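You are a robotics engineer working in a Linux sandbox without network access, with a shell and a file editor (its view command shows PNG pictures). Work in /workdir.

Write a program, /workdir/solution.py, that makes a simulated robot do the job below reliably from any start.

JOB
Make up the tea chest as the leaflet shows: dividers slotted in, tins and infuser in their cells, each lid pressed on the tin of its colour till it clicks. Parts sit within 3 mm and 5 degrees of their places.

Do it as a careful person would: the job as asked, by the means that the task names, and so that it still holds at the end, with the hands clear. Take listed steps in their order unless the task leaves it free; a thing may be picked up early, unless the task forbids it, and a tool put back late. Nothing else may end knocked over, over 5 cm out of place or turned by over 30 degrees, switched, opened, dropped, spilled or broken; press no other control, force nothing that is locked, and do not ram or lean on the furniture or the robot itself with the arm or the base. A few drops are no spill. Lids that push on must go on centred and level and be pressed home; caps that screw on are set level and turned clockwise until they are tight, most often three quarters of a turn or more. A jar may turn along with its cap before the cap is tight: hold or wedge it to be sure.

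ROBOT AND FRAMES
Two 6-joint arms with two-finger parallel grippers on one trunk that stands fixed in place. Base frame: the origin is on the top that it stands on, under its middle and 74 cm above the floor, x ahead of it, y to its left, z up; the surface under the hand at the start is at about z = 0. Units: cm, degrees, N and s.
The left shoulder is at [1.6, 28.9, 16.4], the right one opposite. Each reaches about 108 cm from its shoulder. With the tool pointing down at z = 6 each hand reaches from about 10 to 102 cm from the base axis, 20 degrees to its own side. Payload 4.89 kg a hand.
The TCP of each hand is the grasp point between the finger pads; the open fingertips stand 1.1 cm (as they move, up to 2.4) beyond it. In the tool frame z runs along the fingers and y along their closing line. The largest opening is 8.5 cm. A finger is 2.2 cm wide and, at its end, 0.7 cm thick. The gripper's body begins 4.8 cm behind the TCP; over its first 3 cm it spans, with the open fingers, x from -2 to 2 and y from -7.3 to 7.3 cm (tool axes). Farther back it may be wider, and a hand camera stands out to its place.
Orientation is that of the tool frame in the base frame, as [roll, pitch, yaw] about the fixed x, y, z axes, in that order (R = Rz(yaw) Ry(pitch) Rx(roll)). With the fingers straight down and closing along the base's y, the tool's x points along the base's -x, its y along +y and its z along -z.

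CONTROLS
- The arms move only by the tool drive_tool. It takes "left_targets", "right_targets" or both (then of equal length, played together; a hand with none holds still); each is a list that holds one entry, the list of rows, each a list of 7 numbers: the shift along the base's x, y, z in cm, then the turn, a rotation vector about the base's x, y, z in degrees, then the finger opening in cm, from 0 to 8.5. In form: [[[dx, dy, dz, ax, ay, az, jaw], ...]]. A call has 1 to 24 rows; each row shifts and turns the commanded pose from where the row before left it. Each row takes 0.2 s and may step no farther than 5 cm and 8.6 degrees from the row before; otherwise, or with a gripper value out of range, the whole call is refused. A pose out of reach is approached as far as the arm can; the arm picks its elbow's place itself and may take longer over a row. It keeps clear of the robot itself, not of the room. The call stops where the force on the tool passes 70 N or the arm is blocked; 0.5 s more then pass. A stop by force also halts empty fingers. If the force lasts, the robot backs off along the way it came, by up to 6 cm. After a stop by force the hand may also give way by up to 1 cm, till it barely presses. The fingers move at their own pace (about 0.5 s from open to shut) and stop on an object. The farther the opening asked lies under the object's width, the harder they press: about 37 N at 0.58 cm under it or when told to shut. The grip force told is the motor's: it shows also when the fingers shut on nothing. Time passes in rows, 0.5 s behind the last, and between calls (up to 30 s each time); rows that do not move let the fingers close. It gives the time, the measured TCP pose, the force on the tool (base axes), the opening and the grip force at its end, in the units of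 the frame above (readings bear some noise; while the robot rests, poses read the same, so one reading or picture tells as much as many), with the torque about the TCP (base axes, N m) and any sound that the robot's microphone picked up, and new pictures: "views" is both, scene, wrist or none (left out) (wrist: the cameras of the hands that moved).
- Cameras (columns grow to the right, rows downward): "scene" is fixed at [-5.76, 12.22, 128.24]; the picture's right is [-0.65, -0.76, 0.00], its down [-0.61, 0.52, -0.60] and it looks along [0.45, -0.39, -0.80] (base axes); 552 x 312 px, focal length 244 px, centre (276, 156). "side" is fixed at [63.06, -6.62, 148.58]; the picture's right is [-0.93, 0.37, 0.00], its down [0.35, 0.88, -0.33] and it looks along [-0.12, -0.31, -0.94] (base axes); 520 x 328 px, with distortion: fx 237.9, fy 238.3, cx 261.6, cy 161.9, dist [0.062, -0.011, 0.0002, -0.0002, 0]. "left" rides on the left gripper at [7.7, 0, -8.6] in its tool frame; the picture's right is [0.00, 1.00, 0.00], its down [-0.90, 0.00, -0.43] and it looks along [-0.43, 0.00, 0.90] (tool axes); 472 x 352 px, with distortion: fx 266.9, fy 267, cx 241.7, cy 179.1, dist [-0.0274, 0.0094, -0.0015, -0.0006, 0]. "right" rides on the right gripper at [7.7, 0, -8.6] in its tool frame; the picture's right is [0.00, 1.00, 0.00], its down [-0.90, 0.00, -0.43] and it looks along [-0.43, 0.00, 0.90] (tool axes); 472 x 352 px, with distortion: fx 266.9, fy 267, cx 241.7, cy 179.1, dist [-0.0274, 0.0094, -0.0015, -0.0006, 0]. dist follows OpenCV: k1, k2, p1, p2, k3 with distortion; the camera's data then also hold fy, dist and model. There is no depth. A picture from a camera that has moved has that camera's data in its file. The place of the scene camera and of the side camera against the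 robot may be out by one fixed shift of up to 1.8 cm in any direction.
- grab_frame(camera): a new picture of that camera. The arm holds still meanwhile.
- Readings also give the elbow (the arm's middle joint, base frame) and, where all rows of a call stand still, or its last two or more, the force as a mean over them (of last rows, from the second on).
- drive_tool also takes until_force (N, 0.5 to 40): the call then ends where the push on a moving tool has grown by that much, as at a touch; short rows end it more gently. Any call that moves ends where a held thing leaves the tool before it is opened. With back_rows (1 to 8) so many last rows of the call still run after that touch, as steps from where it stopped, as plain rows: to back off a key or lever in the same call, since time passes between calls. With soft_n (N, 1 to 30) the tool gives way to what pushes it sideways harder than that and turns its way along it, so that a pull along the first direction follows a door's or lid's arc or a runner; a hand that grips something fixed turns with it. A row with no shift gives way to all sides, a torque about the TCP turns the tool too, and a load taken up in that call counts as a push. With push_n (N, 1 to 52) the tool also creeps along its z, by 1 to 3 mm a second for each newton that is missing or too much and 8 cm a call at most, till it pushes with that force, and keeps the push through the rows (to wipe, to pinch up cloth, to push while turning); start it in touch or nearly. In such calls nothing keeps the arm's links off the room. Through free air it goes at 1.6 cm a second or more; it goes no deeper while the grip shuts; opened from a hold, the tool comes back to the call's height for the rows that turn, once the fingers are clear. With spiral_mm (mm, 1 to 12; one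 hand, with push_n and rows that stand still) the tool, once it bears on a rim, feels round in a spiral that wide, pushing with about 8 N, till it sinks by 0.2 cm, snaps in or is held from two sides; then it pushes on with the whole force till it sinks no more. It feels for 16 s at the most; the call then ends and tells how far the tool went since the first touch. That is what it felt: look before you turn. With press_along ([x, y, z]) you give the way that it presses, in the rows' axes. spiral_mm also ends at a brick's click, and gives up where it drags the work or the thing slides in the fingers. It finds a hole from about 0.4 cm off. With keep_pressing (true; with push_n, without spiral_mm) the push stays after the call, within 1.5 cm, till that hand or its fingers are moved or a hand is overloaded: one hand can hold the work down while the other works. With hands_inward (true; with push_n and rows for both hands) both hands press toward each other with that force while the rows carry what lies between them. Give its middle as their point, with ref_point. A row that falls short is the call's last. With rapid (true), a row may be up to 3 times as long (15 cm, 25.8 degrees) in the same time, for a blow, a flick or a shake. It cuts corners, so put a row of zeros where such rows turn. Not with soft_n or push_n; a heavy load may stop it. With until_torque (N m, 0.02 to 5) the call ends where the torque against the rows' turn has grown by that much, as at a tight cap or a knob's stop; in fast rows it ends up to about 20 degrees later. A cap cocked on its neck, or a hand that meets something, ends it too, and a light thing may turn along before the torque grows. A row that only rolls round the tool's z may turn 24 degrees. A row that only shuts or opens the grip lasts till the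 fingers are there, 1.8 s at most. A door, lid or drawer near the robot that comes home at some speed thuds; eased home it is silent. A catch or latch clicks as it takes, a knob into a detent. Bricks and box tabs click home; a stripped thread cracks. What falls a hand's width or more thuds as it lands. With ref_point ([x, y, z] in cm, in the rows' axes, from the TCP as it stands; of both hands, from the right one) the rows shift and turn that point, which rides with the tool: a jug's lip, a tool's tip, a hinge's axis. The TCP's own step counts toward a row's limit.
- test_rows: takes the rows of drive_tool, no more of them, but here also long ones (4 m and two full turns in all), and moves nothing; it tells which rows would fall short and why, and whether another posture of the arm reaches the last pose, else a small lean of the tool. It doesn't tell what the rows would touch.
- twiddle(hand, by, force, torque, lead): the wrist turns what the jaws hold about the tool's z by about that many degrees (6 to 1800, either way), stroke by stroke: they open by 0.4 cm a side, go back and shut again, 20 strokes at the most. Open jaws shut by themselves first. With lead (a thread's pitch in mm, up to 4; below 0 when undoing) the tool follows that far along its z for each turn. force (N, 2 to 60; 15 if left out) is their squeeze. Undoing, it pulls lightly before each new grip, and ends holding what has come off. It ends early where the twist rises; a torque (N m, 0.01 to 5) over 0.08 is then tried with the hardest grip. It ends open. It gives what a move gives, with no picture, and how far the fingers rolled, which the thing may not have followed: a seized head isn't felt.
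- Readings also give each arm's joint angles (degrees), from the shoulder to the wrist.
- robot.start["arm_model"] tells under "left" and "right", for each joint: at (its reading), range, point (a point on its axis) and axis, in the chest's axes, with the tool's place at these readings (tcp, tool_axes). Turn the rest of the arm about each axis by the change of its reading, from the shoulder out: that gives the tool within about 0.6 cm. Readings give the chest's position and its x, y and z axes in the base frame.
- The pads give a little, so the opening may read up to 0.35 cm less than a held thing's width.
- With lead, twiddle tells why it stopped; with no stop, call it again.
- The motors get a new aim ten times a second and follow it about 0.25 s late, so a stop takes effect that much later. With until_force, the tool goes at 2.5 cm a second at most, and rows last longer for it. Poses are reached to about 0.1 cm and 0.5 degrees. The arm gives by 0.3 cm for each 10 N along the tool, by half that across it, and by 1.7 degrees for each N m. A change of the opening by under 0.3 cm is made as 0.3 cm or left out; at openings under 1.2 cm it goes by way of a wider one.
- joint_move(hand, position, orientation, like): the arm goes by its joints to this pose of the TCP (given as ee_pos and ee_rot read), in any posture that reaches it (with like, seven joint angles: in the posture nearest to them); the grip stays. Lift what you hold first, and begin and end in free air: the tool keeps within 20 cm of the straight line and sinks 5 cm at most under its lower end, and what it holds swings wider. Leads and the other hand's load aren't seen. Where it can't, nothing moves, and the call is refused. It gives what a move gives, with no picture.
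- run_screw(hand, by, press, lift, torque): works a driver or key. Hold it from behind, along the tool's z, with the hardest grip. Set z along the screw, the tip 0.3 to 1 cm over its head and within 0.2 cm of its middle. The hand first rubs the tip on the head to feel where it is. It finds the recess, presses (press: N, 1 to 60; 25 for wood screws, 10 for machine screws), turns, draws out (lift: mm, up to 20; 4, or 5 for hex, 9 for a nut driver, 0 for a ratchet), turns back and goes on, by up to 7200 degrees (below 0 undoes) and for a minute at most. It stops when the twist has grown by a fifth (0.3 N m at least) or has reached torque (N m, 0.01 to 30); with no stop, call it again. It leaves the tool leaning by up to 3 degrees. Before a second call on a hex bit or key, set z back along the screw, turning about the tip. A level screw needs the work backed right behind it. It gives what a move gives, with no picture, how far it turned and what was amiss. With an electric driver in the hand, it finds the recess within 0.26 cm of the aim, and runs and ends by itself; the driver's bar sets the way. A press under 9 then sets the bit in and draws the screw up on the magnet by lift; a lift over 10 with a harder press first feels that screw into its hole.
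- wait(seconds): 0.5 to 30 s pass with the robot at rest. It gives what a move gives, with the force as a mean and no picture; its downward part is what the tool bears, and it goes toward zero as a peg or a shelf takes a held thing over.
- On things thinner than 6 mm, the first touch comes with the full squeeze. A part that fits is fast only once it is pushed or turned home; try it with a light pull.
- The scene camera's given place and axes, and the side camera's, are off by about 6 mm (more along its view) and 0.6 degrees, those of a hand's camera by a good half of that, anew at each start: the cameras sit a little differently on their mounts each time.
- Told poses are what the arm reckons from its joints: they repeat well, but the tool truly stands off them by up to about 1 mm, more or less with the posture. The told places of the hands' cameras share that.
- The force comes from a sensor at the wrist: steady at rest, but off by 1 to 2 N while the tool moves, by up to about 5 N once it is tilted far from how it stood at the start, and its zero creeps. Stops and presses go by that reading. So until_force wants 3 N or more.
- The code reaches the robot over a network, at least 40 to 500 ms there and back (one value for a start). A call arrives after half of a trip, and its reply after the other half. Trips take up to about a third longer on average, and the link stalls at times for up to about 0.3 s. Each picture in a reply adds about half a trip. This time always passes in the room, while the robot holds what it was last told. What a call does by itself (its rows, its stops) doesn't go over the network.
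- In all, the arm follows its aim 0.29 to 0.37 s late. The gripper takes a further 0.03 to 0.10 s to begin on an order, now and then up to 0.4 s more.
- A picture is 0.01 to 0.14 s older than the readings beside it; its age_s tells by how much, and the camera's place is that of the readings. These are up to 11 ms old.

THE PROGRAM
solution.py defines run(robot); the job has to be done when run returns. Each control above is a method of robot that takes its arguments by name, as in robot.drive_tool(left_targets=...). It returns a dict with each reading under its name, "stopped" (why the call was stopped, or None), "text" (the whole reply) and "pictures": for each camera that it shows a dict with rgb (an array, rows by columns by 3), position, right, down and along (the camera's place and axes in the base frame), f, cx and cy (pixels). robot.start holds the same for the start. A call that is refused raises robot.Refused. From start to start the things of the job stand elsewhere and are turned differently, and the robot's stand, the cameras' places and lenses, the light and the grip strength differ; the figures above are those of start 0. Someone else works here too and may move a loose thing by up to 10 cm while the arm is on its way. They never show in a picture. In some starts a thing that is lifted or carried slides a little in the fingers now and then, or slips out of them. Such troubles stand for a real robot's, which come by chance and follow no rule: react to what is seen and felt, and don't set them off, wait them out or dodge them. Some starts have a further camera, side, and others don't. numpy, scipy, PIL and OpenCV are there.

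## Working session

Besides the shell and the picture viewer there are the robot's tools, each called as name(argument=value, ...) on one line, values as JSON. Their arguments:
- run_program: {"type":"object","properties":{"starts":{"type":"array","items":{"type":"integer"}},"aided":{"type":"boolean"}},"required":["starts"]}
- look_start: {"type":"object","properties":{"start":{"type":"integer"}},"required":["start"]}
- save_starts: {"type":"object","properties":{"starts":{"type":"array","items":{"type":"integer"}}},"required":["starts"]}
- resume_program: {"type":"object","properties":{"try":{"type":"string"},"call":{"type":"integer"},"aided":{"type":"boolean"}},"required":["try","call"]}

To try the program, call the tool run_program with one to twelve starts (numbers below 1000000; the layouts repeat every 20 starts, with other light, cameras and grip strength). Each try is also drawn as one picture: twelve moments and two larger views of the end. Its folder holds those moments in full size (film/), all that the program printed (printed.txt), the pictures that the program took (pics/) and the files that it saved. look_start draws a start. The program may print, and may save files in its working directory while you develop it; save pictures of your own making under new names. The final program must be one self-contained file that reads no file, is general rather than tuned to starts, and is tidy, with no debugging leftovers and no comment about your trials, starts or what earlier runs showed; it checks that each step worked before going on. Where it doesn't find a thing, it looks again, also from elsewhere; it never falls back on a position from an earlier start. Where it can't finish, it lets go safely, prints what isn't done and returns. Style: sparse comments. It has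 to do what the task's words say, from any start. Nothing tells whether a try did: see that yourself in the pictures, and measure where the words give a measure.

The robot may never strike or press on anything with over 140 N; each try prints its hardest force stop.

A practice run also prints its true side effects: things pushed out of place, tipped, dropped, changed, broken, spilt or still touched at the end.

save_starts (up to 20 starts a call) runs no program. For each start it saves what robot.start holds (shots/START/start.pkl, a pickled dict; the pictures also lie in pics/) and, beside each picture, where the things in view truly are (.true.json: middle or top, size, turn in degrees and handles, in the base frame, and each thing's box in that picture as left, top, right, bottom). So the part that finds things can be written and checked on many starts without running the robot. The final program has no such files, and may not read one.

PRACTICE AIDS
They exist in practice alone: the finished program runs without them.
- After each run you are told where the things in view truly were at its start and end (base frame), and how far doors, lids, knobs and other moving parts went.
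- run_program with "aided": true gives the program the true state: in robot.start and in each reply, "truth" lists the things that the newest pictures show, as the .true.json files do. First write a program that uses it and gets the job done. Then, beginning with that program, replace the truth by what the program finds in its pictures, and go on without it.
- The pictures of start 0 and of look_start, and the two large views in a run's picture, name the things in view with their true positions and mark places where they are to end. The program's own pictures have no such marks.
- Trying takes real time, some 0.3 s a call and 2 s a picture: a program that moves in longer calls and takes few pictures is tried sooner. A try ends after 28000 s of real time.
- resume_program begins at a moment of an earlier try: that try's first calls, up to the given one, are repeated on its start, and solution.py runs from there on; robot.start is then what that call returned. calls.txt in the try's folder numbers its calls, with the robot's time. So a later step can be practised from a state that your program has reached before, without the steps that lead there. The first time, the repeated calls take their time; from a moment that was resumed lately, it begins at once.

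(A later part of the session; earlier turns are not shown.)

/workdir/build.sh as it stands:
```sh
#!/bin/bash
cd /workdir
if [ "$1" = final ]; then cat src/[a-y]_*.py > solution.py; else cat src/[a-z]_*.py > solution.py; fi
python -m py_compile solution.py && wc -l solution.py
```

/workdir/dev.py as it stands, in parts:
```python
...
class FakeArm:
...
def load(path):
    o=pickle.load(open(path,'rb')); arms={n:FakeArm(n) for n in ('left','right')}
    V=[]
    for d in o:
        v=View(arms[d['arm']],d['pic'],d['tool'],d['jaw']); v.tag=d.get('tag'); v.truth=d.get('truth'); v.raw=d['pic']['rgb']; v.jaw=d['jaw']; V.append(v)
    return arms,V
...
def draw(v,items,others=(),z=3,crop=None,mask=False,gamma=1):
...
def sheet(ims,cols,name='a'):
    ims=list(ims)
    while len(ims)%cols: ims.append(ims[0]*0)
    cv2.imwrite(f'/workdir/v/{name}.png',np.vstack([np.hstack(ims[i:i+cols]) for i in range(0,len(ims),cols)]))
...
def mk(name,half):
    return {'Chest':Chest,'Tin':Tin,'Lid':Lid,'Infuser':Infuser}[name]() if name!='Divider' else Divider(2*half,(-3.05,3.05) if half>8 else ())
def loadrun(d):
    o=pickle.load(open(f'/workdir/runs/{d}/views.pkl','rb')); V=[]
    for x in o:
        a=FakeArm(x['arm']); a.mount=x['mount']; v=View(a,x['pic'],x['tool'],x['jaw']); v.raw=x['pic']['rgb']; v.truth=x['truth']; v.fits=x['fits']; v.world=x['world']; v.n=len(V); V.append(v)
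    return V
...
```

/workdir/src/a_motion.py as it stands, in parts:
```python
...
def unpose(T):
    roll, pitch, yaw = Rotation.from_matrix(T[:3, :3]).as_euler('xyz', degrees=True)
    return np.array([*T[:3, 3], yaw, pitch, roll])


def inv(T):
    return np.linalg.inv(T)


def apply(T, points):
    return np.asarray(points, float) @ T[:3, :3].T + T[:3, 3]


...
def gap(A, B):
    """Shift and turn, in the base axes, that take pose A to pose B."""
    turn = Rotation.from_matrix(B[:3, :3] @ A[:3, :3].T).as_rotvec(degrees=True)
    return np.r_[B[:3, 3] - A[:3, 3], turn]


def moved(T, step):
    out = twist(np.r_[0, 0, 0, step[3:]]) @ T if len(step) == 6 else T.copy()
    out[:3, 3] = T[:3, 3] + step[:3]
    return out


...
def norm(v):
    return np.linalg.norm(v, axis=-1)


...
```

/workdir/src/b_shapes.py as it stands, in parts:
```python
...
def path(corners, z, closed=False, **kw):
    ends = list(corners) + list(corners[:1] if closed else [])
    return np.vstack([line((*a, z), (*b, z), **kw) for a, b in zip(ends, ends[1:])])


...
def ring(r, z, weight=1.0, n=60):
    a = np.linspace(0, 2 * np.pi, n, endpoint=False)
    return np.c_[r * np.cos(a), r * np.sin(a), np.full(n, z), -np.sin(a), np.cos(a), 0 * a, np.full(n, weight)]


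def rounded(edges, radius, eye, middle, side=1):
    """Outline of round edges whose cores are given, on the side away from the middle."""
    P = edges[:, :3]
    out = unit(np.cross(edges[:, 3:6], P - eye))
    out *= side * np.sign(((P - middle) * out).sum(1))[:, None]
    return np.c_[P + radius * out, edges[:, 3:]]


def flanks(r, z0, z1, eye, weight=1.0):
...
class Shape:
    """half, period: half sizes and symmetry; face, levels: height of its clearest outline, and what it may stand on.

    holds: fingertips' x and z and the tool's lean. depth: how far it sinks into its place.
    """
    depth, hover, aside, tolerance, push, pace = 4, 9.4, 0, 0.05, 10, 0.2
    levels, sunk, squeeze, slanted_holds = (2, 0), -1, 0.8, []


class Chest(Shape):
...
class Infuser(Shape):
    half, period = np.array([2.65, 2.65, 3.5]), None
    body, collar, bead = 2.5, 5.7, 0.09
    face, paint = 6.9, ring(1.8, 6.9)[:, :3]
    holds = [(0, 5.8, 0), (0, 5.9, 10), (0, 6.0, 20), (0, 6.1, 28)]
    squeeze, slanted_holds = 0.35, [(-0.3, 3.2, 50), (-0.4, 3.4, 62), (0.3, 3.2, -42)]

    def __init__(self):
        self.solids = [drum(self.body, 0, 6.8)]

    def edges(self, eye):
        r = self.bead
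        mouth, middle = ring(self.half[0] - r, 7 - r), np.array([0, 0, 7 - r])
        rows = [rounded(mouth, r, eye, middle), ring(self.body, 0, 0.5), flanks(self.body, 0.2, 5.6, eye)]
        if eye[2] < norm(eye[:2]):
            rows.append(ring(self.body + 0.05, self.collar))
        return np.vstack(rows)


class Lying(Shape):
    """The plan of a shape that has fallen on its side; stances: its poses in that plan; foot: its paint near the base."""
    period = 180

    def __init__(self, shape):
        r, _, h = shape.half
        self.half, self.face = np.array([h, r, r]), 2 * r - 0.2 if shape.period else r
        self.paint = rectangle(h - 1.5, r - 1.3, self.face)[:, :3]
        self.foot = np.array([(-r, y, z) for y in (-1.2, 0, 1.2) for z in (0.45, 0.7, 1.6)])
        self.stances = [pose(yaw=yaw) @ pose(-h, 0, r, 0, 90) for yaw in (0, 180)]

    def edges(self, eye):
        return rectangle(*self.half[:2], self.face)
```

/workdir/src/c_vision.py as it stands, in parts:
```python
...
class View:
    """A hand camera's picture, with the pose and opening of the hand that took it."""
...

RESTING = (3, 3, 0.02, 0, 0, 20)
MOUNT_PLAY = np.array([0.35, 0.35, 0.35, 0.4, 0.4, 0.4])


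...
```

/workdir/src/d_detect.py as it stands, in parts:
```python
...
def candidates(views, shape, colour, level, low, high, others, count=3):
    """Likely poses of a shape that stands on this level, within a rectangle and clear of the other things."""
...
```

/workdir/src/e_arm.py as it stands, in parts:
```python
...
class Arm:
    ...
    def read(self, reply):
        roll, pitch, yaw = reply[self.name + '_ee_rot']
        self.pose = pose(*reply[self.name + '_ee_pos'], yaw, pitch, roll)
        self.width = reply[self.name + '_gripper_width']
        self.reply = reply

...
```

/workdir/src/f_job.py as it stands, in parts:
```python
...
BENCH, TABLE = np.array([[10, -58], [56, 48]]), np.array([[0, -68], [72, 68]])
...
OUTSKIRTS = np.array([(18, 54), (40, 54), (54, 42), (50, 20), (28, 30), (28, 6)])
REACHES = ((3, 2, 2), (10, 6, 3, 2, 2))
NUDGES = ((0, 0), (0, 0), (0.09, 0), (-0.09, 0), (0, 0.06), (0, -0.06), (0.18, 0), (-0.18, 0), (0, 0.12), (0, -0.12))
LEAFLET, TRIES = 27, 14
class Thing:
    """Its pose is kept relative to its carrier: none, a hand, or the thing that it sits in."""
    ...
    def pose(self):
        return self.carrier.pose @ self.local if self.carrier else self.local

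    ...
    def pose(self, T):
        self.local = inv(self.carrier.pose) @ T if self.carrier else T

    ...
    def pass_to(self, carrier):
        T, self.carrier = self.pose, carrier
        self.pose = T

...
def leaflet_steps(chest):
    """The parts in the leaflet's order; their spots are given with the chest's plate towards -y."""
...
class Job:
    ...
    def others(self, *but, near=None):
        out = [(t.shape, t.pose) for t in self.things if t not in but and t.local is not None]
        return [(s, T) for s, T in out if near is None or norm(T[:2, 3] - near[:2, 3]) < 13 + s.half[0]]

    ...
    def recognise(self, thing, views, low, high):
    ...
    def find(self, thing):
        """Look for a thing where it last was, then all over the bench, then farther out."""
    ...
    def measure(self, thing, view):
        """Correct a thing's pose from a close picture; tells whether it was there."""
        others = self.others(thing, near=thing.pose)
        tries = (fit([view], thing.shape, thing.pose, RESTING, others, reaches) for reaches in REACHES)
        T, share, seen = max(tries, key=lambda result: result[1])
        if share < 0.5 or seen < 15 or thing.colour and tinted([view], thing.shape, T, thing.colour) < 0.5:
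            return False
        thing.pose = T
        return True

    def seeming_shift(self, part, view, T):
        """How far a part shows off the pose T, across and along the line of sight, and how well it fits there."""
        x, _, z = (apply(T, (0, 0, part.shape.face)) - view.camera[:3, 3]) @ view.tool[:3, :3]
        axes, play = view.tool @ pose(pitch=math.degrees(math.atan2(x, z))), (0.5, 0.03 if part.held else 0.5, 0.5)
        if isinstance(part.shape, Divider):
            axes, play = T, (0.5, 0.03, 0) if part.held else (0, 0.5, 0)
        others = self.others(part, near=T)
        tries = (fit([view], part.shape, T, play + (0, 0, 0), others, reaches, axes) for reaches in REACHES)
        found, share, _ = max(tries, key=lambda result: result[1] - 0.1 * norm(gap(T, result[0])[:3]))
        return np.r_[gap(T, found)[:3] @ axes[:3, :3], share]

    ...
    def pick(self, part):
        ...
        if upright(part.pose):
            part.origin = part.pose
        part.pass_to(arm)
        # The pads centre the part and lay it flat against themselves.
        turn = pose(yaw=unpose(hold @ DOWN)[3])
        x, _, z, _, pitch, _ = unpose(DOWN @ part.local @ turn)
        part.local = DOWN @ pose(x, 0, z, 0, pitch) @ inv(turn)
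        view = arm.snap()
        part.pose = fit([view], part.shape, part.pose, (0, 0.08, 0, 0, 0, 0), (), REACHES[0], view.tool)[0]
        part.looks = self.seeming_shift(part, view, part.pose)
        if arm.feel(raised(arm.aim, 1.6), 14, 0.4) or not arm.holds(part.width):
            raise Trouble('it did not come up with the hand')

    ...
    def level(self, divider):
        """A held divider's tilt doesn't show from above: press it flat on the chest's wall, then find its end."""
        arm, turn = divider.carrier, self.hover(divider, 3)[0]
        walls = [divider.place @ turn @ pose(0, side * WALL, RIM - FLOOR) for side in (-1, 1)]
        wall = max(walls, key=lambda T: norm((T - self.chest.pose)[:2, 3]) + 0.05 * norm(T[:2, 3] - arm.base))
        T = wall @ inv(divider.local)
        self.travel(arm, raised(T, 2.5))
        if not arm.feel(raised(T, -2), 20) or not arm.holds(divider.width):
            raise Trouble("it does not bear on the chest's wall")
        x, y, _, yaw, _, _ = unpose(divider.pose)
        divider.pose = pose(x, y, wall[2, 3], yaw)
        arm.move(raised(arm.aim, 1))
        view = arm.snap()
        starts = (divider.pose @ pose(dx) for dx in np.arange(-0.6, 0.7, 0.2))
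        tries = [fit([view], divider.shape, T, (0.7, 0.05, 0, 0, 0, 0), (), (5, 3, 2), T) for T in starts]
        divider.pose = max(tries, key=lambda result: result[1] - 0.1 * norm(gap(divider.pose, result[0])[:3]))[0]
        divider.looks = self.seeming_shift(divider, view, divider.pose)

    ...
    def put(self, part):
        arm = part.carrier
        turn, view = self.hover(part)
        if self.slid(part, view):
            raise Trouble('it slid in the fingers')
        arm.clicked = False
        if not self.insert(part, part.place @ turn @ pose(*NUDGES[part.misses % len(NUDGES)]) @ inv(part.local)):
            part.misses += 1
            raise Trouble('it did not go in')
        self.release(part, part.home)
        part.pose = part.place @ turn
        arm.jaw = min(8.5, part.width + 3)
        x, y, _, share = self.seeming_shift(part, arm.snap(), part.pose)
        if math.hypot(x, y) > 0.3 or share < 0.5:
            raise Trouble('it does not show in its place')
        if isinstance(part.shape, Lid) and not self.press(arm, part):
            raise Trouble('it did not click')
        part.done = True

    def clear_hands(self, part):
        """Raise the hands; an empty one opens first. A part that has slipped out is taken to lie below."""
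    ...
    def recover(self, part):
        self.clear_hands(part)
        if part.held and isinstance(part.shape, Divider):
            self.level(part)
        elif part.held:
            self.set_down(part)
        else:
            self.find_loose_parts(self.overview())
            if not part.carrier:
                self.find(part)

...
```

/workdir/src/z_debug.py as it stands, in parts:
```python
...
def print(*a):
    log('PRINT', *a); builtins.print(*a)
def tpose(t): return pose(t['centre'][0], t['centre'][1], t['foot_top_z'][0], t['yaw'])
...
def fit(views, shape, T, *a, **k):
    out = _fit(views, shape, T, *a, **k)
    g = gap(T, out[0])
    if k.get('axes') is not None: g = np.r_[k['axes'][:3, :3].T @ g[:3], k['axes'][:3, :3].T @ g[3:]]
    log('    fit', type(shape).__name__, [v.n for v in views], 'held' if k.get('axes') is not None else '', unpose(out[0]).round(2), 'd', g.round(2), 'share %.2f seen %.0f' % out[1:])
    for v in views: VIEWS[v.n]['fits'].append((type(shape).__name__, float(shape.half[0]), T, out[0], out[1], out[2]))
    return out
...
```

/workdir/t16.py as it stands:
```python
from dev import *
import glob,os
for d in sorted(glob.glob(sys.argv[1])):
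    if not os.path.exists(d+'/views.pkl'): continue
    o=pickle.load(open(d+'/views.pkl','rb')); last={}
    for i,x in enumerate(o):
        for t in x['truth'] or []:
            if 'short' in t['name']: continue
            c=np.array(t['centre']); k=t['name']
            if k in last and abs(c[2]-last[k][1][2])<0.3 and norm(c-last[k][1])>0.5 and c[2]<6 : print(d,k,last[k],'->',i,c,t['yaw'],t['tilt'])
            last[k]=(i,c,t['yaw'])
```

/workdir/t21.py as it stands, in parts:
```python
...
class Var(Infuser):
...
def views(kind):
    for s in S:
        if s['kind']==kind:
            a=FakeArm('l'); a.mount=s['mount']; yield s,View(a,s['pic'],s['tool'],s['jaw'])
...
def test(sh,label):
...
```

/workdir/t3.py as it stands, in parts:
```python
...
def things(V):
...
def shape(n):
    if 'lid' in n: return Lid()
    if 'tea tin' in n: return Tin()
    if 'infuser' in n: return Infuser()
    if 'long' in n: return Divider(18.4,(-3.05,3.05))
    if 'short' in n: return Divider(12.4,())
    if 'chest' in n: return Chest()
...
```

```bash
cd /workdir; cat > t22.py <<'EOF'
from t21 import *
for i in (2.3,2.35,2.4):
    for c in (2.55,2.65): test(Var(inner=i,collar=c),f'{i} {c}')
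test(Var(inner=2.35,collar=2.6,wi=1),'wi1')
for R in (2.6,2.7): test(Var(inner=2.35,collar=2.6,R=R),f'R {R}')
test(Var(inner=2.35,collar=2.6,wb=1),'wb1')
job=Job.__new__(Job)
for sh in (Var(),Var(inner=2.35,collar=2.6)):
  for kind in ('held','check'):
    out=[]
    for s,v in views(kind):
        j=Job.__new__(Job); j.chest=Thing('chest',Chest()); j.parts=leaflet_steps(j.chest); j.things=[j.chest]+j.parts
        for t,(n,T,c) in zip(j.things,s['world']): t.pose=T
        p=j.parts[-1]; p.shape=sh
        if kind=='held':
            a=Arm.__new__(Arm); a.pose=s['tool']; p.pass_to(a)
        T=tpose(s['truth']); T[2,3]=s['truth']['centre'][2]-3.5
        out.append(j.seeming_shift(p,v,T))
    out=np.array(out); print(kind,len(out),'mean',out.mean(0).round(2),'sd',out.std(0).round(2),'min',out.min(0).round(2),'max',out.max(0).round(2))
EOF
python t22.py
```

```text
2.3 2.55 mean [ 0.014 -0.036] median 0.063 >0.18: 0/95 max 0.14 share 0.67 min 0.62
2.3 2.65 mean [-0.052 -0.031] median 0.071 >0.18: 0/95 max 0.15 share 0.69 min 0.63
2.35 2.55 mean [-0.007 -0.036] median 0.058 >0.18: 0/95 max 0.12 share 0.71 min 0.66
2.35 2.65 mean [-0.042 -0.032] median 0.064 >0.18: 0/95 max 0.13 share 0.74 min 0.67
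2.4 2.55 mean [ 0.009 -0.037] median 0.063 >0.18: 0/95 max 0.14 share 0.68 min 0.62
2.4 2.65 mean [-0.052 -0.025] median 0.073 >0.18: 1/95 max 0.33 share 0.71 min 0.46
wi1 mean [-0.02  -0.033] median 0.058 >0.18: 0/95 max 0.12 share 0.76 min 0.69
R 2.6 mean [-0.022 -0.029] median 0.068 >0.18: 0/95 max 0.12 share 0.71 min 0.59
R 2.7 mean [-0.021 -0.029] median 0.057 >0.18: 0/95 max 0.13 share 0.65 min 0.59
wb1 mean [-0.019 -0.032] median 0.058 >0.18: 0/95 max 0.12 share 0.72 min 0.66
held 34 mean [-0.02  0.    0.06  0.73] sd [0.04 0.03 0.14 0.08] min [-0.11 -0.08 -0.07  0.57] max [0.06 0.05 0.49 0.89]
check 14 mean [-0.02  0.02  0.01  0.85] sd [0.04 0.06 0.04 0.04] min [-0.09 -0.12 -0.08  0.81] max [0.04 0.08 0.08 0.93]
held 34 mean [-0.03 -0.   -0.    0.73] sd [0.04 0.04 0.03 0.05] min [-0.12 -0.09 -0.05  0.63] max [0.05 0.08 0.05 0.82]
check 14 mean [-0.02  0.02 -0.03  0.8 ] sd [0.04 0.06 0.03 0.03] min [-0.09 -0.12 -0.08  0.74] max [0.04 0.08 0.01 0.88]
```

```bash
cd /workdir; python - <<'EOF'
s=open('src/b_shapes.py').read()
a=s.index("        r = self.bead\n        mouth, middle = ring(self.half[0] - r, 7 - r)"); b=s.index("class Lying")
s=s[:a]+"""        r, middle = self.bead, np.array([0, 0, 7 - self.bead])
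        outer, inner = ring(self.half[0] - r, 7 - r), ring(self.mouth + r, 7 - r)
        return np.vstack([rounded(outer, r, eye, middle), rounded(inner, r, eye, middle, -1), ring(2.6, self.collar),
                          ring(self.body, 0, 0.5), flanks(self.body, 0.2, self.collar, eye)])


"""+s[b:]
s=s.replace("body, collar, bead = 2.5, 5.7, 0.09","body, mouth, collar, bead = 2.5, 2.35, 5.7, 0.09")
open('src/b_shapes.py','w').write(s)
EOF
cat > t23.py <<'EOF'
"""collect close views of tins, lids, dividers (pick) and chest/tin (hover) with truth"""
from dev import *
import os
S=[]
for d in sorted(os.listdir('runs')):
    if d[:3] in ('017','023') or (len(sys.argv)>1 and d[:3]>='031'):
      if os.path.exists(f'runs/{d}/views.pkl'):
        V=loadrun(d)
        for v in V:
            if not v.fits or not v.truth or any(w[1] is None for w in v.world) or v.tool[2,3]>22: continue
            f=v.fits[0]
            if len(v.fits)<2 or v.fits[1][0]!=f[0] or norm(gap(f[2],v.fits[1][2])[:3])>1e-6: continue
            k=min(range(len(v.world)),key=lambda i:norm(gap(v.world[i][1],f[2]))); name,T0,c=v.world[k]
            if c in ('left','right') or norm(gap(T0,f[2]))>1e-3: continue
            held=[n for n,T,cc in v.world if cc in('left','right')]
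            if c and not held: continue
            sh=mk(f[0],f[1]); cen=apply(T0,(0,0,sh.half[2]))
            t=min(v.truth,key=lambda t:norm(np.array(t['centre'])-cen))
            if norm(np.array(t['centre'])-cen)>0.7 or t['tilt']>2: continue
            S.append(dict(run=d,n=v.n,k=k,kind=f[0]+(' for '+held[0].split()[-1] if held else ''),pic=dict(rgb=v.raw,f=v.focal[0],fy=v.focal[1],cx=v.centre[0],cy=v.centre[1],dist=v.dist),tool=v.tool,jaw=v.jaw,mount=v.arm.mount,truth=t,world=v.world))
pickle.dump(S,open('/tmp/close.pkl','wb'))
import collections; print(collections.Counter(s['kind'] for s in S))
EOF
python t23.py
cat > t24.py <<'EOF'
from dev import *
import collections
S=pickle.load(open('/tmp/close.pkl','rb'))
def setup(s):
    j=Job.__new__(Job); j.chest=Thing('chest',Chest()); j.parts=leaflet_steps(j.chest); j.things=[j.chest]+j.parts
    for t,(n,T,c) in zip(j.things,s['world']): t.pose=T
    a=FakeArm('l'); a.mount=s['mount']; v=View(a,s['pic'],s['tool'],s['jaw']); v.raw=s['pic']['rgb']
    return j,j.things[s['k']],v
if __name__=='__main__':
  R=collections.defaultdict(list)
  for s in S:
    if len(sys.argv)>1 and not any(k in s['kind'] for k in sys.argv[1:]): continue
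    j,t,v=setup(s); T=t.pose; c=np.array(s['truth']['centre'][:2]); res=[]
    for o in ((0,0),(0.3,0),(-0.3,0),(0,0.3),(0,-0.3)):
        t.pose=moved(T,np.r_[c-T[:2,3]+o,0]); ok=j.measure(t,v)
        e=norm(t.pose[:2,3]-c) if ok else -1; res.append((e,t.pose[:2,3]))
    spread=max(norm(a[1]-res[0][1]) for a in res if a[0]>=0) if res[0][0]>=0 else -1
    R[s['kind']].append([r[0] for r in res]+[spread])
    if max(r[0] for r in res)>0.22 or min(r[0] for r in res)<0 or spread>0.07: print(s['run'],s['n'],t.name,s['kind'],np.round([r[0] for r in res],2),'spread %.2f'%spread)
  for k,r in R.items():
    r=np.array(r); print(k,len(r),'median %.3f'%np.median(r[:,:5]),'bad',(r[:,:5]>0.22).sum(),'lost',(r[:,:5]<0).sum(),'spread median %.3f'%np.median(r[:,5]))
EOF
time python t24.py | tail -70
```

```text
Counter({'Chest for divider': 115, 'Lid': 60, 'Tin for lid': 60, 'Tin': 59, 'Chest for tin': 56, 'Divider': 39, 'Infuser': 13, 'Chest for infuser': 10})
017_start10 20 short divider Divider [ 0.03 -1.    0.03  0.03  0.03] spread 0.00
017_start10 24 short divider Divider [0.09 0.1  0.09 0.61 0.09] spread 0.68
017_start10 60 chest Chest for tin [0.05 0.05 0.86 0.04 0.05] spread 0.89
017_start12 16 long divider Divider [0.03 0.47 0.03 0.03 0.03] spread 0.50
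017_start2 18 long divider Divider [ 0.07 -1.    0.07  0.07  0.07] spread 0.00
017_start3 18 long divider Divider [0.11 0.11 0.42 0.11 0.11] spread 0.50
017_start6 16 long divider Divider [0.03 0.56 0.03 0.03 0.03] spread 0.55
017_start6 20 short divider Divider [ 0.06 -1.    0.06  0.06  0.59] spread 0.65
017_start6 24 short divider Divider [ 0.09 -1.    0.09  0.09  0.56] spread 0.65
017_start7 20 short divider Divider [ 0.02 -1.    0.01  0.01  0.01] spread 0.01
017_start7 24 short divider Divider [ 0.08 -1.    0.08  0.09  0.08] spread 0.00
017_start8 16 long divider Divider [0.   0.59 0.   0.   0.  ] spread 0.58
017_start8 28 short divider Divider [ 0.03 -1.    0.03  0.02  0.02] spread 0.00
017_start8 32 short divider Divider [0.04 0.63 0.04 0.04 0.04] spread 0.60
017_start8 79 purple tin Tin for lid [0.02 0.15 0.15 0.15 0.15] spread 0.15
017_start8 83 chest Chest for infuser [0.74 0.33 0.72 0.74 0.16] spread 1.04
023_start11 24 short divider Divider [0.15 0.15 0.15 0.58 0.15] spread 0.70
023_start12 16 long divider Divider [0.04 0.52 0.04 0.04 0.04] spread 0.51
023_start12 20 short divider Divider [ 0.06 -1.    0.06  0.06  0.06] spread 0.00
023_start12 24 short divider Divider [ 0.02 -1.    0.03  0.02  0.03] spread 0.00
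023_start12 66 purple tin Tin for lid [0.1  0.26 0.24 0.24 0.26] spread 0.20
023_start13 16 long divider Divider [0.01 0.53 0.01 0.01 0.01] spread 0.54
023_start13 20 short divider Divider [ 0.05 -1.    0.05  0.05  0.05] spread 0.00
023_start13 24 short divider Divider [ 0.07 -1.    0.07  0.06  0.07] spread 0.00
023_start13 50 green tin Tin for lid [0.09 0.09 0.09 0.09 0.09] spread 0.18
023_start13 58 chest Chest for tin [0.04 0.04 0.04 0.04 0.91] spread 0.88
023_start14 16 long divider Divider [0.05 0.47 0.05 0.06 0.06] spread 0.51
023_start14 24 short divider Divider [ 0.01 -1.    0.01  0.01  0.01] spread 0.00
023_start14 66 purple tin Tin for lid [0.06 0.16 0.06 0.16 0.22] spread 0.16
023_start16 16 long divider Divider [0.05 0.52 0.05 0.05 0.05] spread 0.50
023_start16 23 short divider Divider [ 0.05 -1.    0.05  0.05  0.05] spread 0.00
023_start16 27 short divider Divider [ 0.06 -1.    0.06  0.07  0.06] spread 0.00
023_start16 64 chest Chest for tin [0.05 0.05 0.45 0.06 0.05] spread 0.46
023_start2 25 short divider Divider [ 0.05 -1.    0.05  0.05  0.05] spread 0.00
023_start2 35 short divider Divider [0.12 0.12 0.12 0.26 0.12] spread 0.17
023_start2 60 blue tin Tin for lid [0.09 0.04 0.09 0.09 0.09] spread 0.13
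023_start2 80 purple tin Tin for lid [0.02 0.31 0.02 0.02 0.02] spread 0.29
Divider 39 median 0.060 bad 14 lost 15 spread median 0.007
Chest for divider 115 median 0.078 bad 0 lost 0 spread median 0.000
Tin 59 median 0.063 bad 0 lost 0 spread median 0.000
Chest for tin 56 median 0.060 bad 3 lost 0 spread median 0.001
Lid 60 median 0.058 bad 0 lost 0 spread median 0.003
Tin for lid 60 median 0.057 bad 5 lost 0 spread median 0.001
Infuser 13 median 0.052 bad 0 lost 0 spread median 0.001
Chest for infuser 10 median 0.052 bad 4 lost 0 spread median 0.001
real	0m58.148s
user	0m57.950s
sys	0m0.121s
```

```bash
cd /workdir; cat > t25.py <<'EOF'
from t24 import *
ims=[]
for s in S:
    if (s['run'],s['n']) in (('017_start8',83),('023_start13',58),('023_start16',64),('023_start12',66),('023_start2',80),('017_start10',60)):
        j,t,v=setup(s); T=t.pose; c=np.array(s['truth']['centre'][:2]); T=moved(T,np.r_[c-T[:2,3],0]); oth=j.others(t,near=T)
        print(s['run'],s['n'],t.name,(t.pose-T)[:2,3].round(2))
        for o in ((0,0),(0.3,0),(-0.3,0),(0,0.3),(0,-0.3)):
            print('  ',[(gap(T,r[0])[[0,1,5]].round(2).tolist(),round(float(r[1]),2),int(r[2])) for r in (fit([v],t.shape,moved(T,np.r_[o,0]),RESTING,oth,r) for r in REACHES)])
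        ims.append(draw(v,[(t.shape,T)],oth,z=1.4,gamma=.8) if 0 else draw(v,[(t.shape,T)],oth,z=1.4))
sheet(ims,3)
EOF
python t25.py
```

```text
017_start10 60 chest [0.02 0.02]
   [([0.01, 0.05, 0.11], 0.78, 143), ([0.01, 0.04, 0.09], 0.78, 143)]
   [([0.01, 0.04, 0.08], 0.78, 143), ([0.01, 0.04, 0.09], 0.78, 143)]
   [([-0.36, -0.08, 0.11], 0.65, 143), ([-0.83, -0.25, 0.11], 0.74, 119)]
   [([0.01, 0.04, 0.07], 0.78, 143), ([0.01, 0.04, 0.09], 0.78, 143)]
   [([0.01, 0.05, 0.11], 0.77, 145), ([0.01, 0.04, 0.08], 0.78, 143)]
017_start8 83 chest [-0.12 -0.06]
   [([-0.11, -0.11, 0.14], 0.72, 171), ([-0.7, 0.25, 0.19], 0.76, 112)]
   [([0.43, -0.19, 0.84], 0.43, 224), ([0.21, -0.25, -0.33], 0.62, 208)]
   [([-0.12, -0.11, 0.17], 0.75, 162), ([-0.68, 0.24, 0.19], 0.77, 112)]
   [([-0.01, 0.1, 0.72], 0.45, 203), ([-0.7, 0.25, 0.19], 0.77, 112)]
   [([-0.12, -0.11, 0.17], 0.75, 162), ([-0.12, -0.11, 0.16], 0.75, 162)]
023_start12 66 purple tin [0.03 0.06]
   [([0.09, 0.05, 0.45], 0.86, 127), ([0.26, -0.05, 0.02], 0.71, 127)]
   [([0.26, -0.05, -0.0], 0.71, 127), ([0.26, -0.05, 0.01], 0.71, 127)]
   [([-0.12, -0.01, 0.26], 0.46, 128), ([0.22, 0.1, 0.14], 0.7, 127)]
   [([0.18, 0.2, -0.02], 0.62, 127), ([0.22, 0.1, 0.21], 0.7, 127)]
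   [([0.12, -0.1, 0.14], 0.65, 127), ([0.26, -0.05, 0.01], 0.71, 127)]
023_start13 58 chest [-0.01 -0.01]
   [([-0.04, 0.02, -0.11], 0.7, 136), ([-0.04, 0.01, -0.15], 0.7, 136)]
   [([-0.03, 0.0, -0.07], 0.6, 135), ([-0.04, 0.01, -0.16], 0.71, 136)]
   [([-0.04, 0.02, -0.12], 0.7, 136), ([-0.84, -0.35, -0.15], 0.69, 109)]
   [([-0.04, 0.01, -0.15], 0.7, 136), ([-0.04, 0.02, -0.11], 0.7, 136)]
   [([-0.0, -0.04, 0.31], 0.61, 134), ([-0.84, -0.35, -0.16], 0.7, 109)]
023_start16 64 chest [0.03 0.06]
   [([0.01, 0.04, 0.04], 0.64, 199), ([0.02, 0.04, 0.04], 0.65, 200)]
   [([0.27, -0.03, 0.03], 0.56, 200), ([0.01, 0.04, 0.04], 0.65, 200)]
   [([-0.42, 0.1, -0.47], 0.56, 148), ([-0.42, 0.17, 0.05], 0.59, 185)]
   [([0.02, 0.05, 0.1], 0.66, 200), ([0.02, 0.04, 0.04], 0.65, 200)]
   [([0.01, -0.02, 0.46], 0.62, 155), ([0.01, 0.04, 0.04], 0.65, 200)]
023_start2 80 purple tin [0.11 0.01]
   [([0.02, 0.01, 0.12], 0.81, 127), ([0.02, 0.01, 0.1], 0.82, 127)]
   [([0.31, -0.02, 0.02], 0.69, 127), ([0.2, -0.03, 0.09], 0.64, 127)]
   [([-0.34, -0.07, -0.05], 0.55, 127), ([0.02, 0.01, 0.04], 0.82, 127)]
   [([0.01, 0.23, -0.05], 0.61, 127), ([0.02, 0.01, 0.09], 0.82, 127)]
   [([0.04, -0.25, 0.12], 0.56, 127), ([0.02, 0.01, 0.07], 0.82, 127)]
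```

View /workdir/v/a.png

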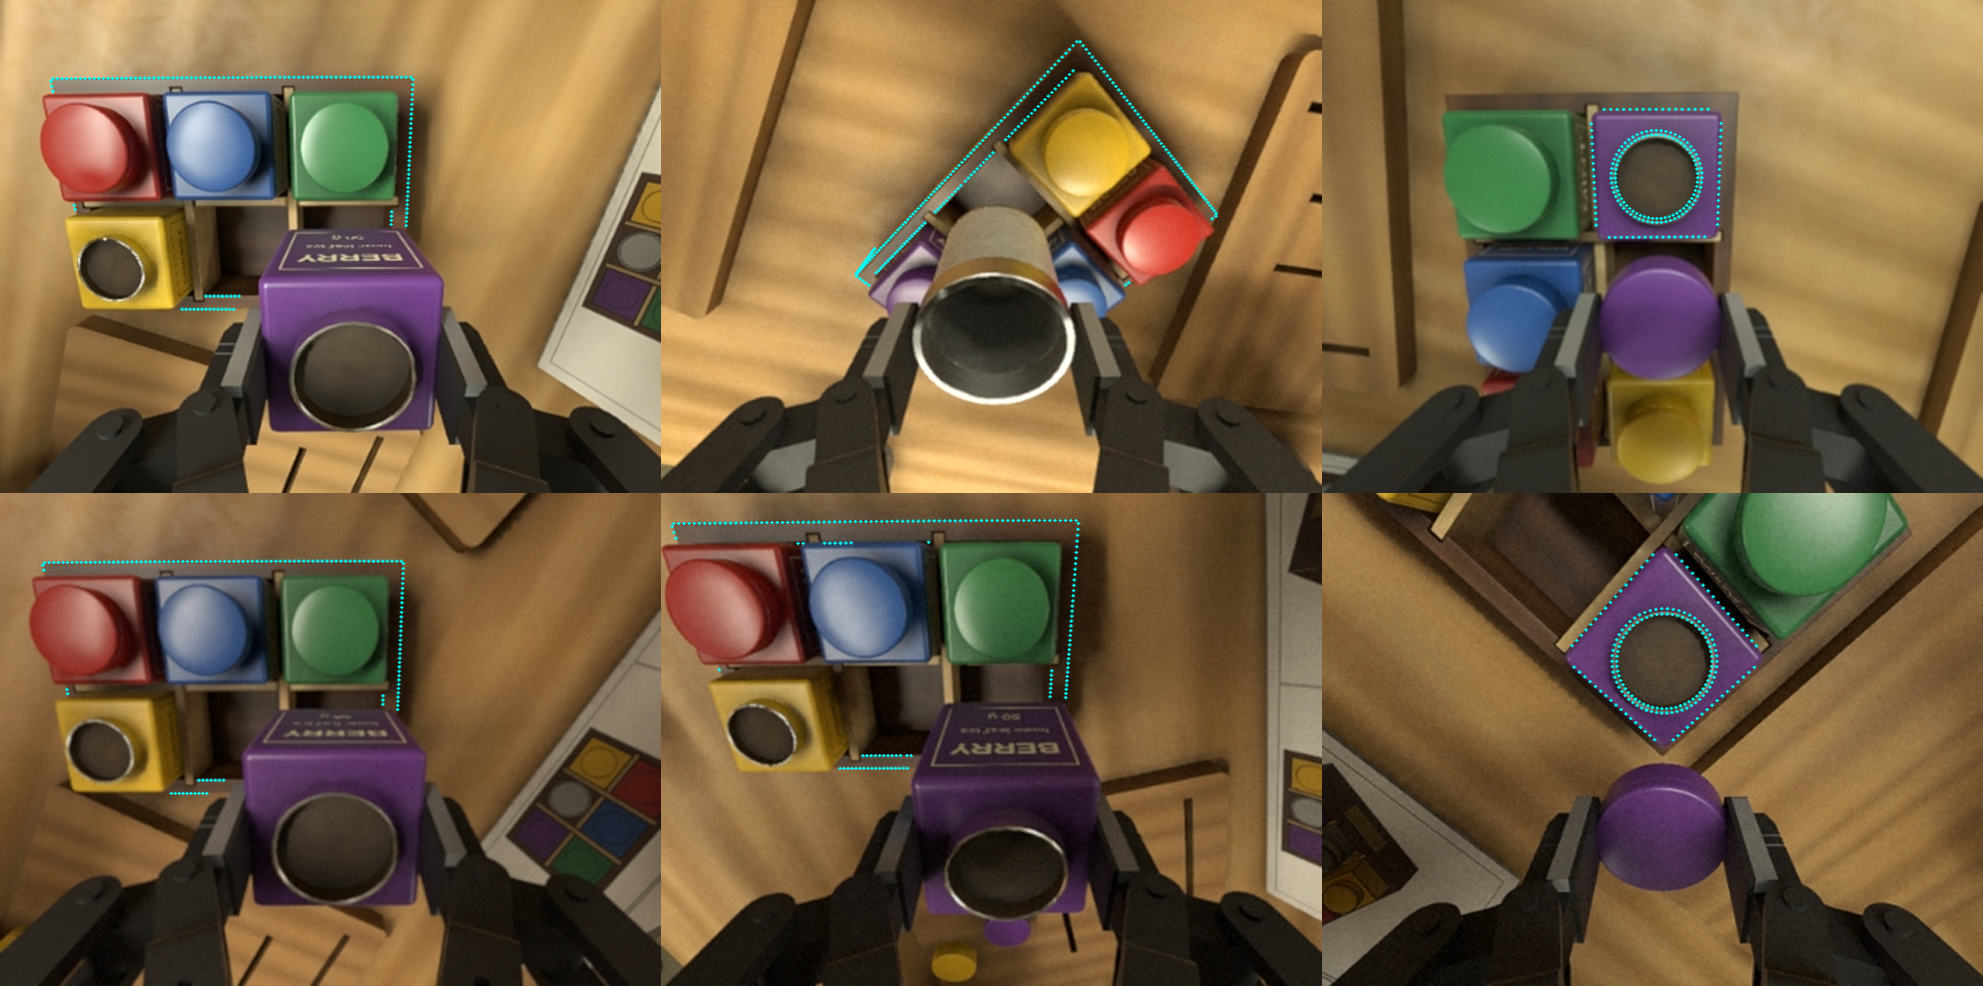

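```bash
cd /workdir; python - <<'EOF'
def sub(f,a,b,n=1):
    s=open(f).read(); assert s.count(a)>=1,(f,a); open(f,'w').write(s.replace(a,b) if n==0 else s.replace(a,b,n))
open('src/c_vision.py','a').write('''

def likeliest(view, shape, T, play, others=(), axes=None, shifts=()):
    """The best of several fits that begin at T and at these shifts from it; of like ones, the nearest."""
    starts = [(T, NARROW), (T, WIDE)] + [(moved(T, shift), NARROW) for shift in shifts]
    tries = (fit([view], shape, start, play, others, reaches, axes) for start, reaches in starts)
    return max(tries, key=lambda result: result[1] - 0.14 * norm(gap(T, result[0])[:3]))
''')
sub('src/c_vision.py',"RESTING = (3, 3, 0.02, 0, 0, 20)\n","RESTING = (3, 3, 0.02, 0, 0, 20)\nNARROW, WIDE = (3, 2, 2), (10, 6, 3, 2, 2)\n")
F='src/f_job.py'
sub(F,"REACHES = ((3, 2, 2), (10, 6, 3, 2, 2))\n","")
sub(F,"""        others = self.others(thing, near=thing.pose)
        tries = (fit([view], thing.shape, thing.pose, RESTING, others, reaches) for reaches in REACHES)
        T, share, seen = max(tries, key=lambda result: result[1])
""","""        around = [apply(pose(yaw=a), (0.25, 0, 0)) for a in range(0, 360, 60)]
        T, share, seen = likeliest(view, thing.shape, thing.pose, RESTING, self.others(thing, near=thing.pose), None, around)
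""")
sub(F,"""        others = self.others(part, near=T)
        tries = (fit([view], part.shape, T, play + (0, 0, 0), others, reaches, axes) for reaches in REACHES)
        found, share, _ = max(tries, key=lambda result: result[1] - 0.1 * norm(gap(T, result[0])[:3]))
""","""        found, share, _ = likeliest(view, part.shape, T, play + (0, 0, 0), self.others(part, near=T), axes)
""")
sub(F,"(), REACHES[0], view.tool)","(), NARROW, view.tool)")
sub(F,"math.hypot(x, y) > 0.3 or","math.hypot(x, y) > part.shape.slack or")
sub('src/b_shapes.py',"levels, sunk, squeeze, slanted_holds = (2, 0), -1, 0.8, []","levels, sunk, slack, squeeze, slanted_holds = (2, 0), -1, 0.3, 0.8, []")
sub('src/b_shapes.py',"    squeeze, slanted_holds = 0.35, [(-0.3, 3.2, 50), (-0.4, 3.4, 62), (0.3, 3.2, -42)]","    slanted_holds = [(-0.3, 3.2, 50), (-0.4, 3.4, 62), (0.3, 3.2, -42)]\n    slack, squeeze = 0.19, 0.35")
EOF
time python t24.py | tail -30; python t16.py 2>&1 | tail -20
```

```text
017_start12 20 short divider Divider [0.06 0.06 0.06 0.42 0.06] spread 0.44
017_start8 83 chest Chest for infuser [0.16 0.16 0.16 0.74 0.16] spread 0.68
023_start11 24 short divider Divider [0.15 0.15 0.15 0.31 0.15] spread 0.42
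023_start12 20 short divider Divider [0.06 0.06 0.06 0.44 0.06] spread 0.47
023_start12 66 purple tin Tin for lid [0.1  0.1  0.1  0.1  0.26] spread 0.20
023_start13 50 green tin Tin for lid [0.09 0.14 0.09 0.09 0.09] spread 0.17
023_start14 66 purple tin Tin for lid [0.06 0.06 0.06 0.16 0.06] spread 0.16
023_start2 35 short divider Divider [0.12 0.12 0.12 0.26 0.12] spread 0.17
023_start2 60 blue tin Tin for lid [0.09 0.12 0.09 0.09 0.09] spread 0.17
Divider 39 median 0.059 bad 4 lost 0 spread median 0.002
Chest for divider 115 median 0.078 bad 0 lost 0 spread median 0.001
Tin 59 median 0.063 bad 0 lost 0 spread median 0.001
Chest for tin 56 median 0.060 bad 0 lost 0 spread median 0.001
Lid 60 median 0.058 bad 0 lost 0 spread median 0.003
Tin for lid 60 median 0.057 bad 1 lost 0 spread median 0.001
Infuser 13 median 0.052 bad 0 lost 0 spread median 0.001
Chest for infuser 10 median 0.051 bad 1 lost 0 spread median 0.001
Traceback (most recent call last):
  File "/workdir/t16.py", line 3, in <module>
    for d in sorted(glob.glob(sys.argv[1])):
                              ~~~~~~~~^^^
IndexError: list index out of range
real	3m4.209s
user	3m1.280s
sys	0m0.338s
```

```bash
cd /workdir; cat t17.py; python t16.py 'runs/0[12]*' 2>&1 | tail -24 | cut -c1-200
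```

```text
from dev import *
import glob,os
# level-type fit on every held short-divider picture, started from the true lengthwise place and from wrong ones
for d in sorted(glob.glob(sys.argv[1])):
    if not os.path.exists(d+'/views.pkl'): continue
    V=loadrun(os.path.basename(d)); res=[]
    for v in V:
        held=[w for w in v.world if w[2] in ('left','right') and 'short' in w[0]]
        if not held or not v.truth or held[0][1][2,3]<5: continue
        T=held[0][1]; sh=Divider(12.4,())
        c=apply(T,(0,0,2)); t=min((t for t in v.truth if 'short' in t['name']),key=lambda t:norm(np.array(t['centre'])-c))
        if t['tilt'] or abs(t['centre'][2]-c[2])>0.12: continue
        T=T@pose((np.array(t['centre'])-c)@T[:3,0]); r=[]
        for off in (-0.5,0,0.5):
            S=T@pose(off)
            tries=[fit([v],sh,U,(0.7,0.05,0,0,0,0),(),(5,3,2),U) for U in (S@pose(dx) for dx in np.arange(-.6,.7,.2))]
            b=max(tries,key=lambda q:q[1]-0.1*norm(gap(S,q[0])[:3]))
            r.append(gap(T,b[0])[:3]@T[:3,0])
        res.append('%d:%s/%.2f'%(v.n,','.join('%.2f'%x for x in r),b[1]))
    print(d,' '.join(res[:12]))
runs/014_start0 blue tea tin (35, array([32. , 21.3,  5.8]), -85.0) -> 36 [31.8 20.7  5.8] -84.0 0
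runs/017_start3 tea infuser (89, array([42.3, 35. ,  5.5]), -86.0) -> 90 [41.3 28.8  5.5] -99.0 0
runs/017_start6 purple tea tin (27, array([25.1, 32.7,  5.8]), -83.0) -> 28 [26.5 29.1  5.8] -85.0 0
runs/017_start8 green tin lid (57, array([ 26.5, -29.9,   2.8]), -86.0) -> 58 [ 35.2 -34.1   2.8] -69.0 0
runs/023_start11 blue tea tin (32, array([30.3, 24.4,  5.8]), -79.0) -> 33 [32.4 26.7  5.8] -77.0 0
runs/029_start13 purple tea tin (20, array([41.9, 46. ,  2.7]), -30.0) -> 21 [41.5 47.6  2.7] -42.0 90
```

```bash
cd /workdir; cat > t26.py <<'EOF'
from t24 import *
rng=np.random.default_rng(0)
acc=collections.defaultdict(list)
for s in S[::3]:
    if 'for' not in s['kind']: continue
    j,t,v=setup(s); T=t.pose
    a=rng.uniform(0,360); d=rng.uniform(1,8)
    D=pose(*apply(pose(yaw=a),(d,0,0)))@pose(*j.chest.pose[:3,3])@pose(yaw=rng.uniform(-15,15))@inv(pose(*j.chest.pose[:3,3]))
    for q,(n,U,c) in zip(j.things,s['world']):
        if q is j.chest or c not in (None,'left','right'): q.pose=D@U
    ok=j.measure(t,v); acc[s['kind']].append(0 if not ok else 1 if norm(gap(T,t.pose)[:3])<0.2 else 2)
print({k:np.bincount(v,minlength=3).tolist() for k,v in acc.items()})
for run,idx in (('026_start13',[0,1,2,3,4,5]),('026_start13',[1,2]),('029_start13',[2,3,4,5,6,7])):
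    V=loadrun(run); j,t,v=setup(dict(S[0],world=V[idx[0]].world)); T=j.chest.pose
    vs=[V[i] for i in idx]
    for G in candidates(vs,j.chest.shape,None,0,*BENCH,[]):
        r=fit(vs,j.chest.shape,G,RESTING,(),(4,2,2)); print('   ',unpose(r[0]).round(1),'%.2f %.0f'%r[1:])
    print(run,j.recognise(j.chest,vs,*BENCH),gap(T,j.chest.pose).round(2))
EOF
time python t26.py
```

```text
{'Chest for divider': [41, 0, 2], 'Chest for tin': [18, 0, 0], 'Tin for lid': [18, 0, 0], 'Chest for infuser': [5, 0, 0]}
    [31.9 -3.7  0.  24.7  0.   0. ] 0.64 2308
    [37.6 -1.   0.  24.6  0.   0. ] 0.49 1987
    [26.  -6.4  0.  24.8  0.   0. ] 0.41 2415
026_start13 True [0.01 0.01 0.   0.   0.   0.17]
    [31.9 -3.7  0.  24.7  0.   0. ] 0.65 897
    [37.8 -1.1 -0.  24.6  0.   0. ] 0.49 827
    [26.  -6.4 -0.  24.6  0.   0. ] 0.43 954
026_start13 True [ 0.09 -0.05 -0.01  0.    0.    0.13]
    [31.9 -3.7  0.  24.7  0.   0. ] 0.67 2295
    [37.6 -1.   0.  24.5  0.   0. ] 0.50 1984
    [26.3 -6.2  0.  24.6  0.   0. ] 0.42 2398
029_start13 True [-0.02  0.03  0.    0.    0.   -0.01]
real	0m22.129s
user	0m21.382s
sys	0m1.037s
```

```bash
cd /workdir; python - <<'EOF'
def sub(f,a,b,n=1):
    s=open(f).read(); assert s.count(a)>=1,(f,a); open(f,'w').write(s.replace(a,b) if n==0 else s.replace(a,b,n))
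F='src/f_job.py'
sub(F,"""        starts = (divider.pose @ pose(dx) for dx in np.arange(-0.6, 0.7, 0.2))
        tries = [fit([view], divider.shape, T, (0.7, 0.05, 0, 0, 0, 0), (), (5, 3, 2), T) for T in starts]
        divider.pose = max(tries, key=lambda result: result[1] - 0.1 * norm(gap(divider.pose, result[0])[:3]))[0]
""","""        along = np.outer(np.linspace(-0.6, 0.6, 9), divider.pose[:3, 0])
        divider.pose = likeliest(view, divider.shape, divider.pose, (0.7, 0.05, 0, 0, 0, 0), (), divider.pose, along)[0]
""")
sub(F,"""        self.clear_hands(part)
        if part.held and isinstance(part.shape, Divider):
""","""        self.clear_hands(part)
        if part.misses % 4 == 3:
            self.find(self.chest)
        if part.held and isinstance(part.shape, Divider):
""")
s=open('t17.py').read()
s=s.replace("            r.append(gap(T,b[0])[:3]@T[:3,0])","            b2=likeliest(v,sh,S,(0.7,0.05,0,0,0,0),(),S,np.outer(np.linspace(-0.6,0.6,9),S[:3,0])); A.append((gap(T,b[0])[:3]@T[:3,0],gap(T,b2[0])[:3]@T[:3,0]))")
s=s.replace("for d in sorted","A=[]\nfor d in sorted").replace("    print(d,' '.join(res[:12]))","A=np.abs(np.array(A)); print(len(A),np.median(A,0),(A>0.18).sum(0))")
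open('t27.py','w').write(s)
EOF
time python t27.py 'runs/023*'; sed -n '/def level/,/def hover/p' src/f_job.py
```

```text
48 [0.033 0.035] [0 1]
    def level(self, divider):
        """A held divider's tilt doesn't show from above: press it flat on the chest's wall, then find its end."""
        arm, turn = divider.carrier, self.hover(divider, 3)[0]
        walls = [divider.place @ turn @ pose(0, side * WALL, RIM - FLOOR) for side in (-1, 1)]
        wall = max(walls, key=lambda T: norm((T - self.chest.pose)[:2, 3]) + 0.05 * norm(T[:2, 3] - arm.base))
        T = wall @ inv(divider.local)
        self.travel(arm, raised(T, 2.5))
        if not arm.feel(raised(T, -2), 20) or not arm.holds(divider.width):
            raise Trouble("it does not bear on the chest's wall")
        x, y, _, yaw, _, _ = unpose(divider.pose)
        divider.pose = pose(x, y, wall[2, 3], yaw)
        arm.move(raised(arm.aim, 1))
        view = arm.snap()
        along = np.outer(np.linspace(-0.6, 0.6, 9), divider.pose[:3, 0])
        divider.pose = likeliest(view, divider.shape, divider.pose, (0.7, 0.05, 0, 0, 0, 0), (), divider.pose, along)[0]
        divider.looks = self.seeming_shift(divider, view, divider.pose)

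    def hover(self, part, higher=0):
real	0m6.824s
user	0m5.590s
sys	0m1.394s
```

```bash
cd /workdir; sed -i 's/result\[1\] - 0.14 \*/result[1] - 0.12 */' src/c_vision.py; python t27.py 'runs/023*'; cp -r src /tmp/src_v19; ./build.sh
```

```text
48 [0.033 0.035] [0 1]
1226 solution.py
```

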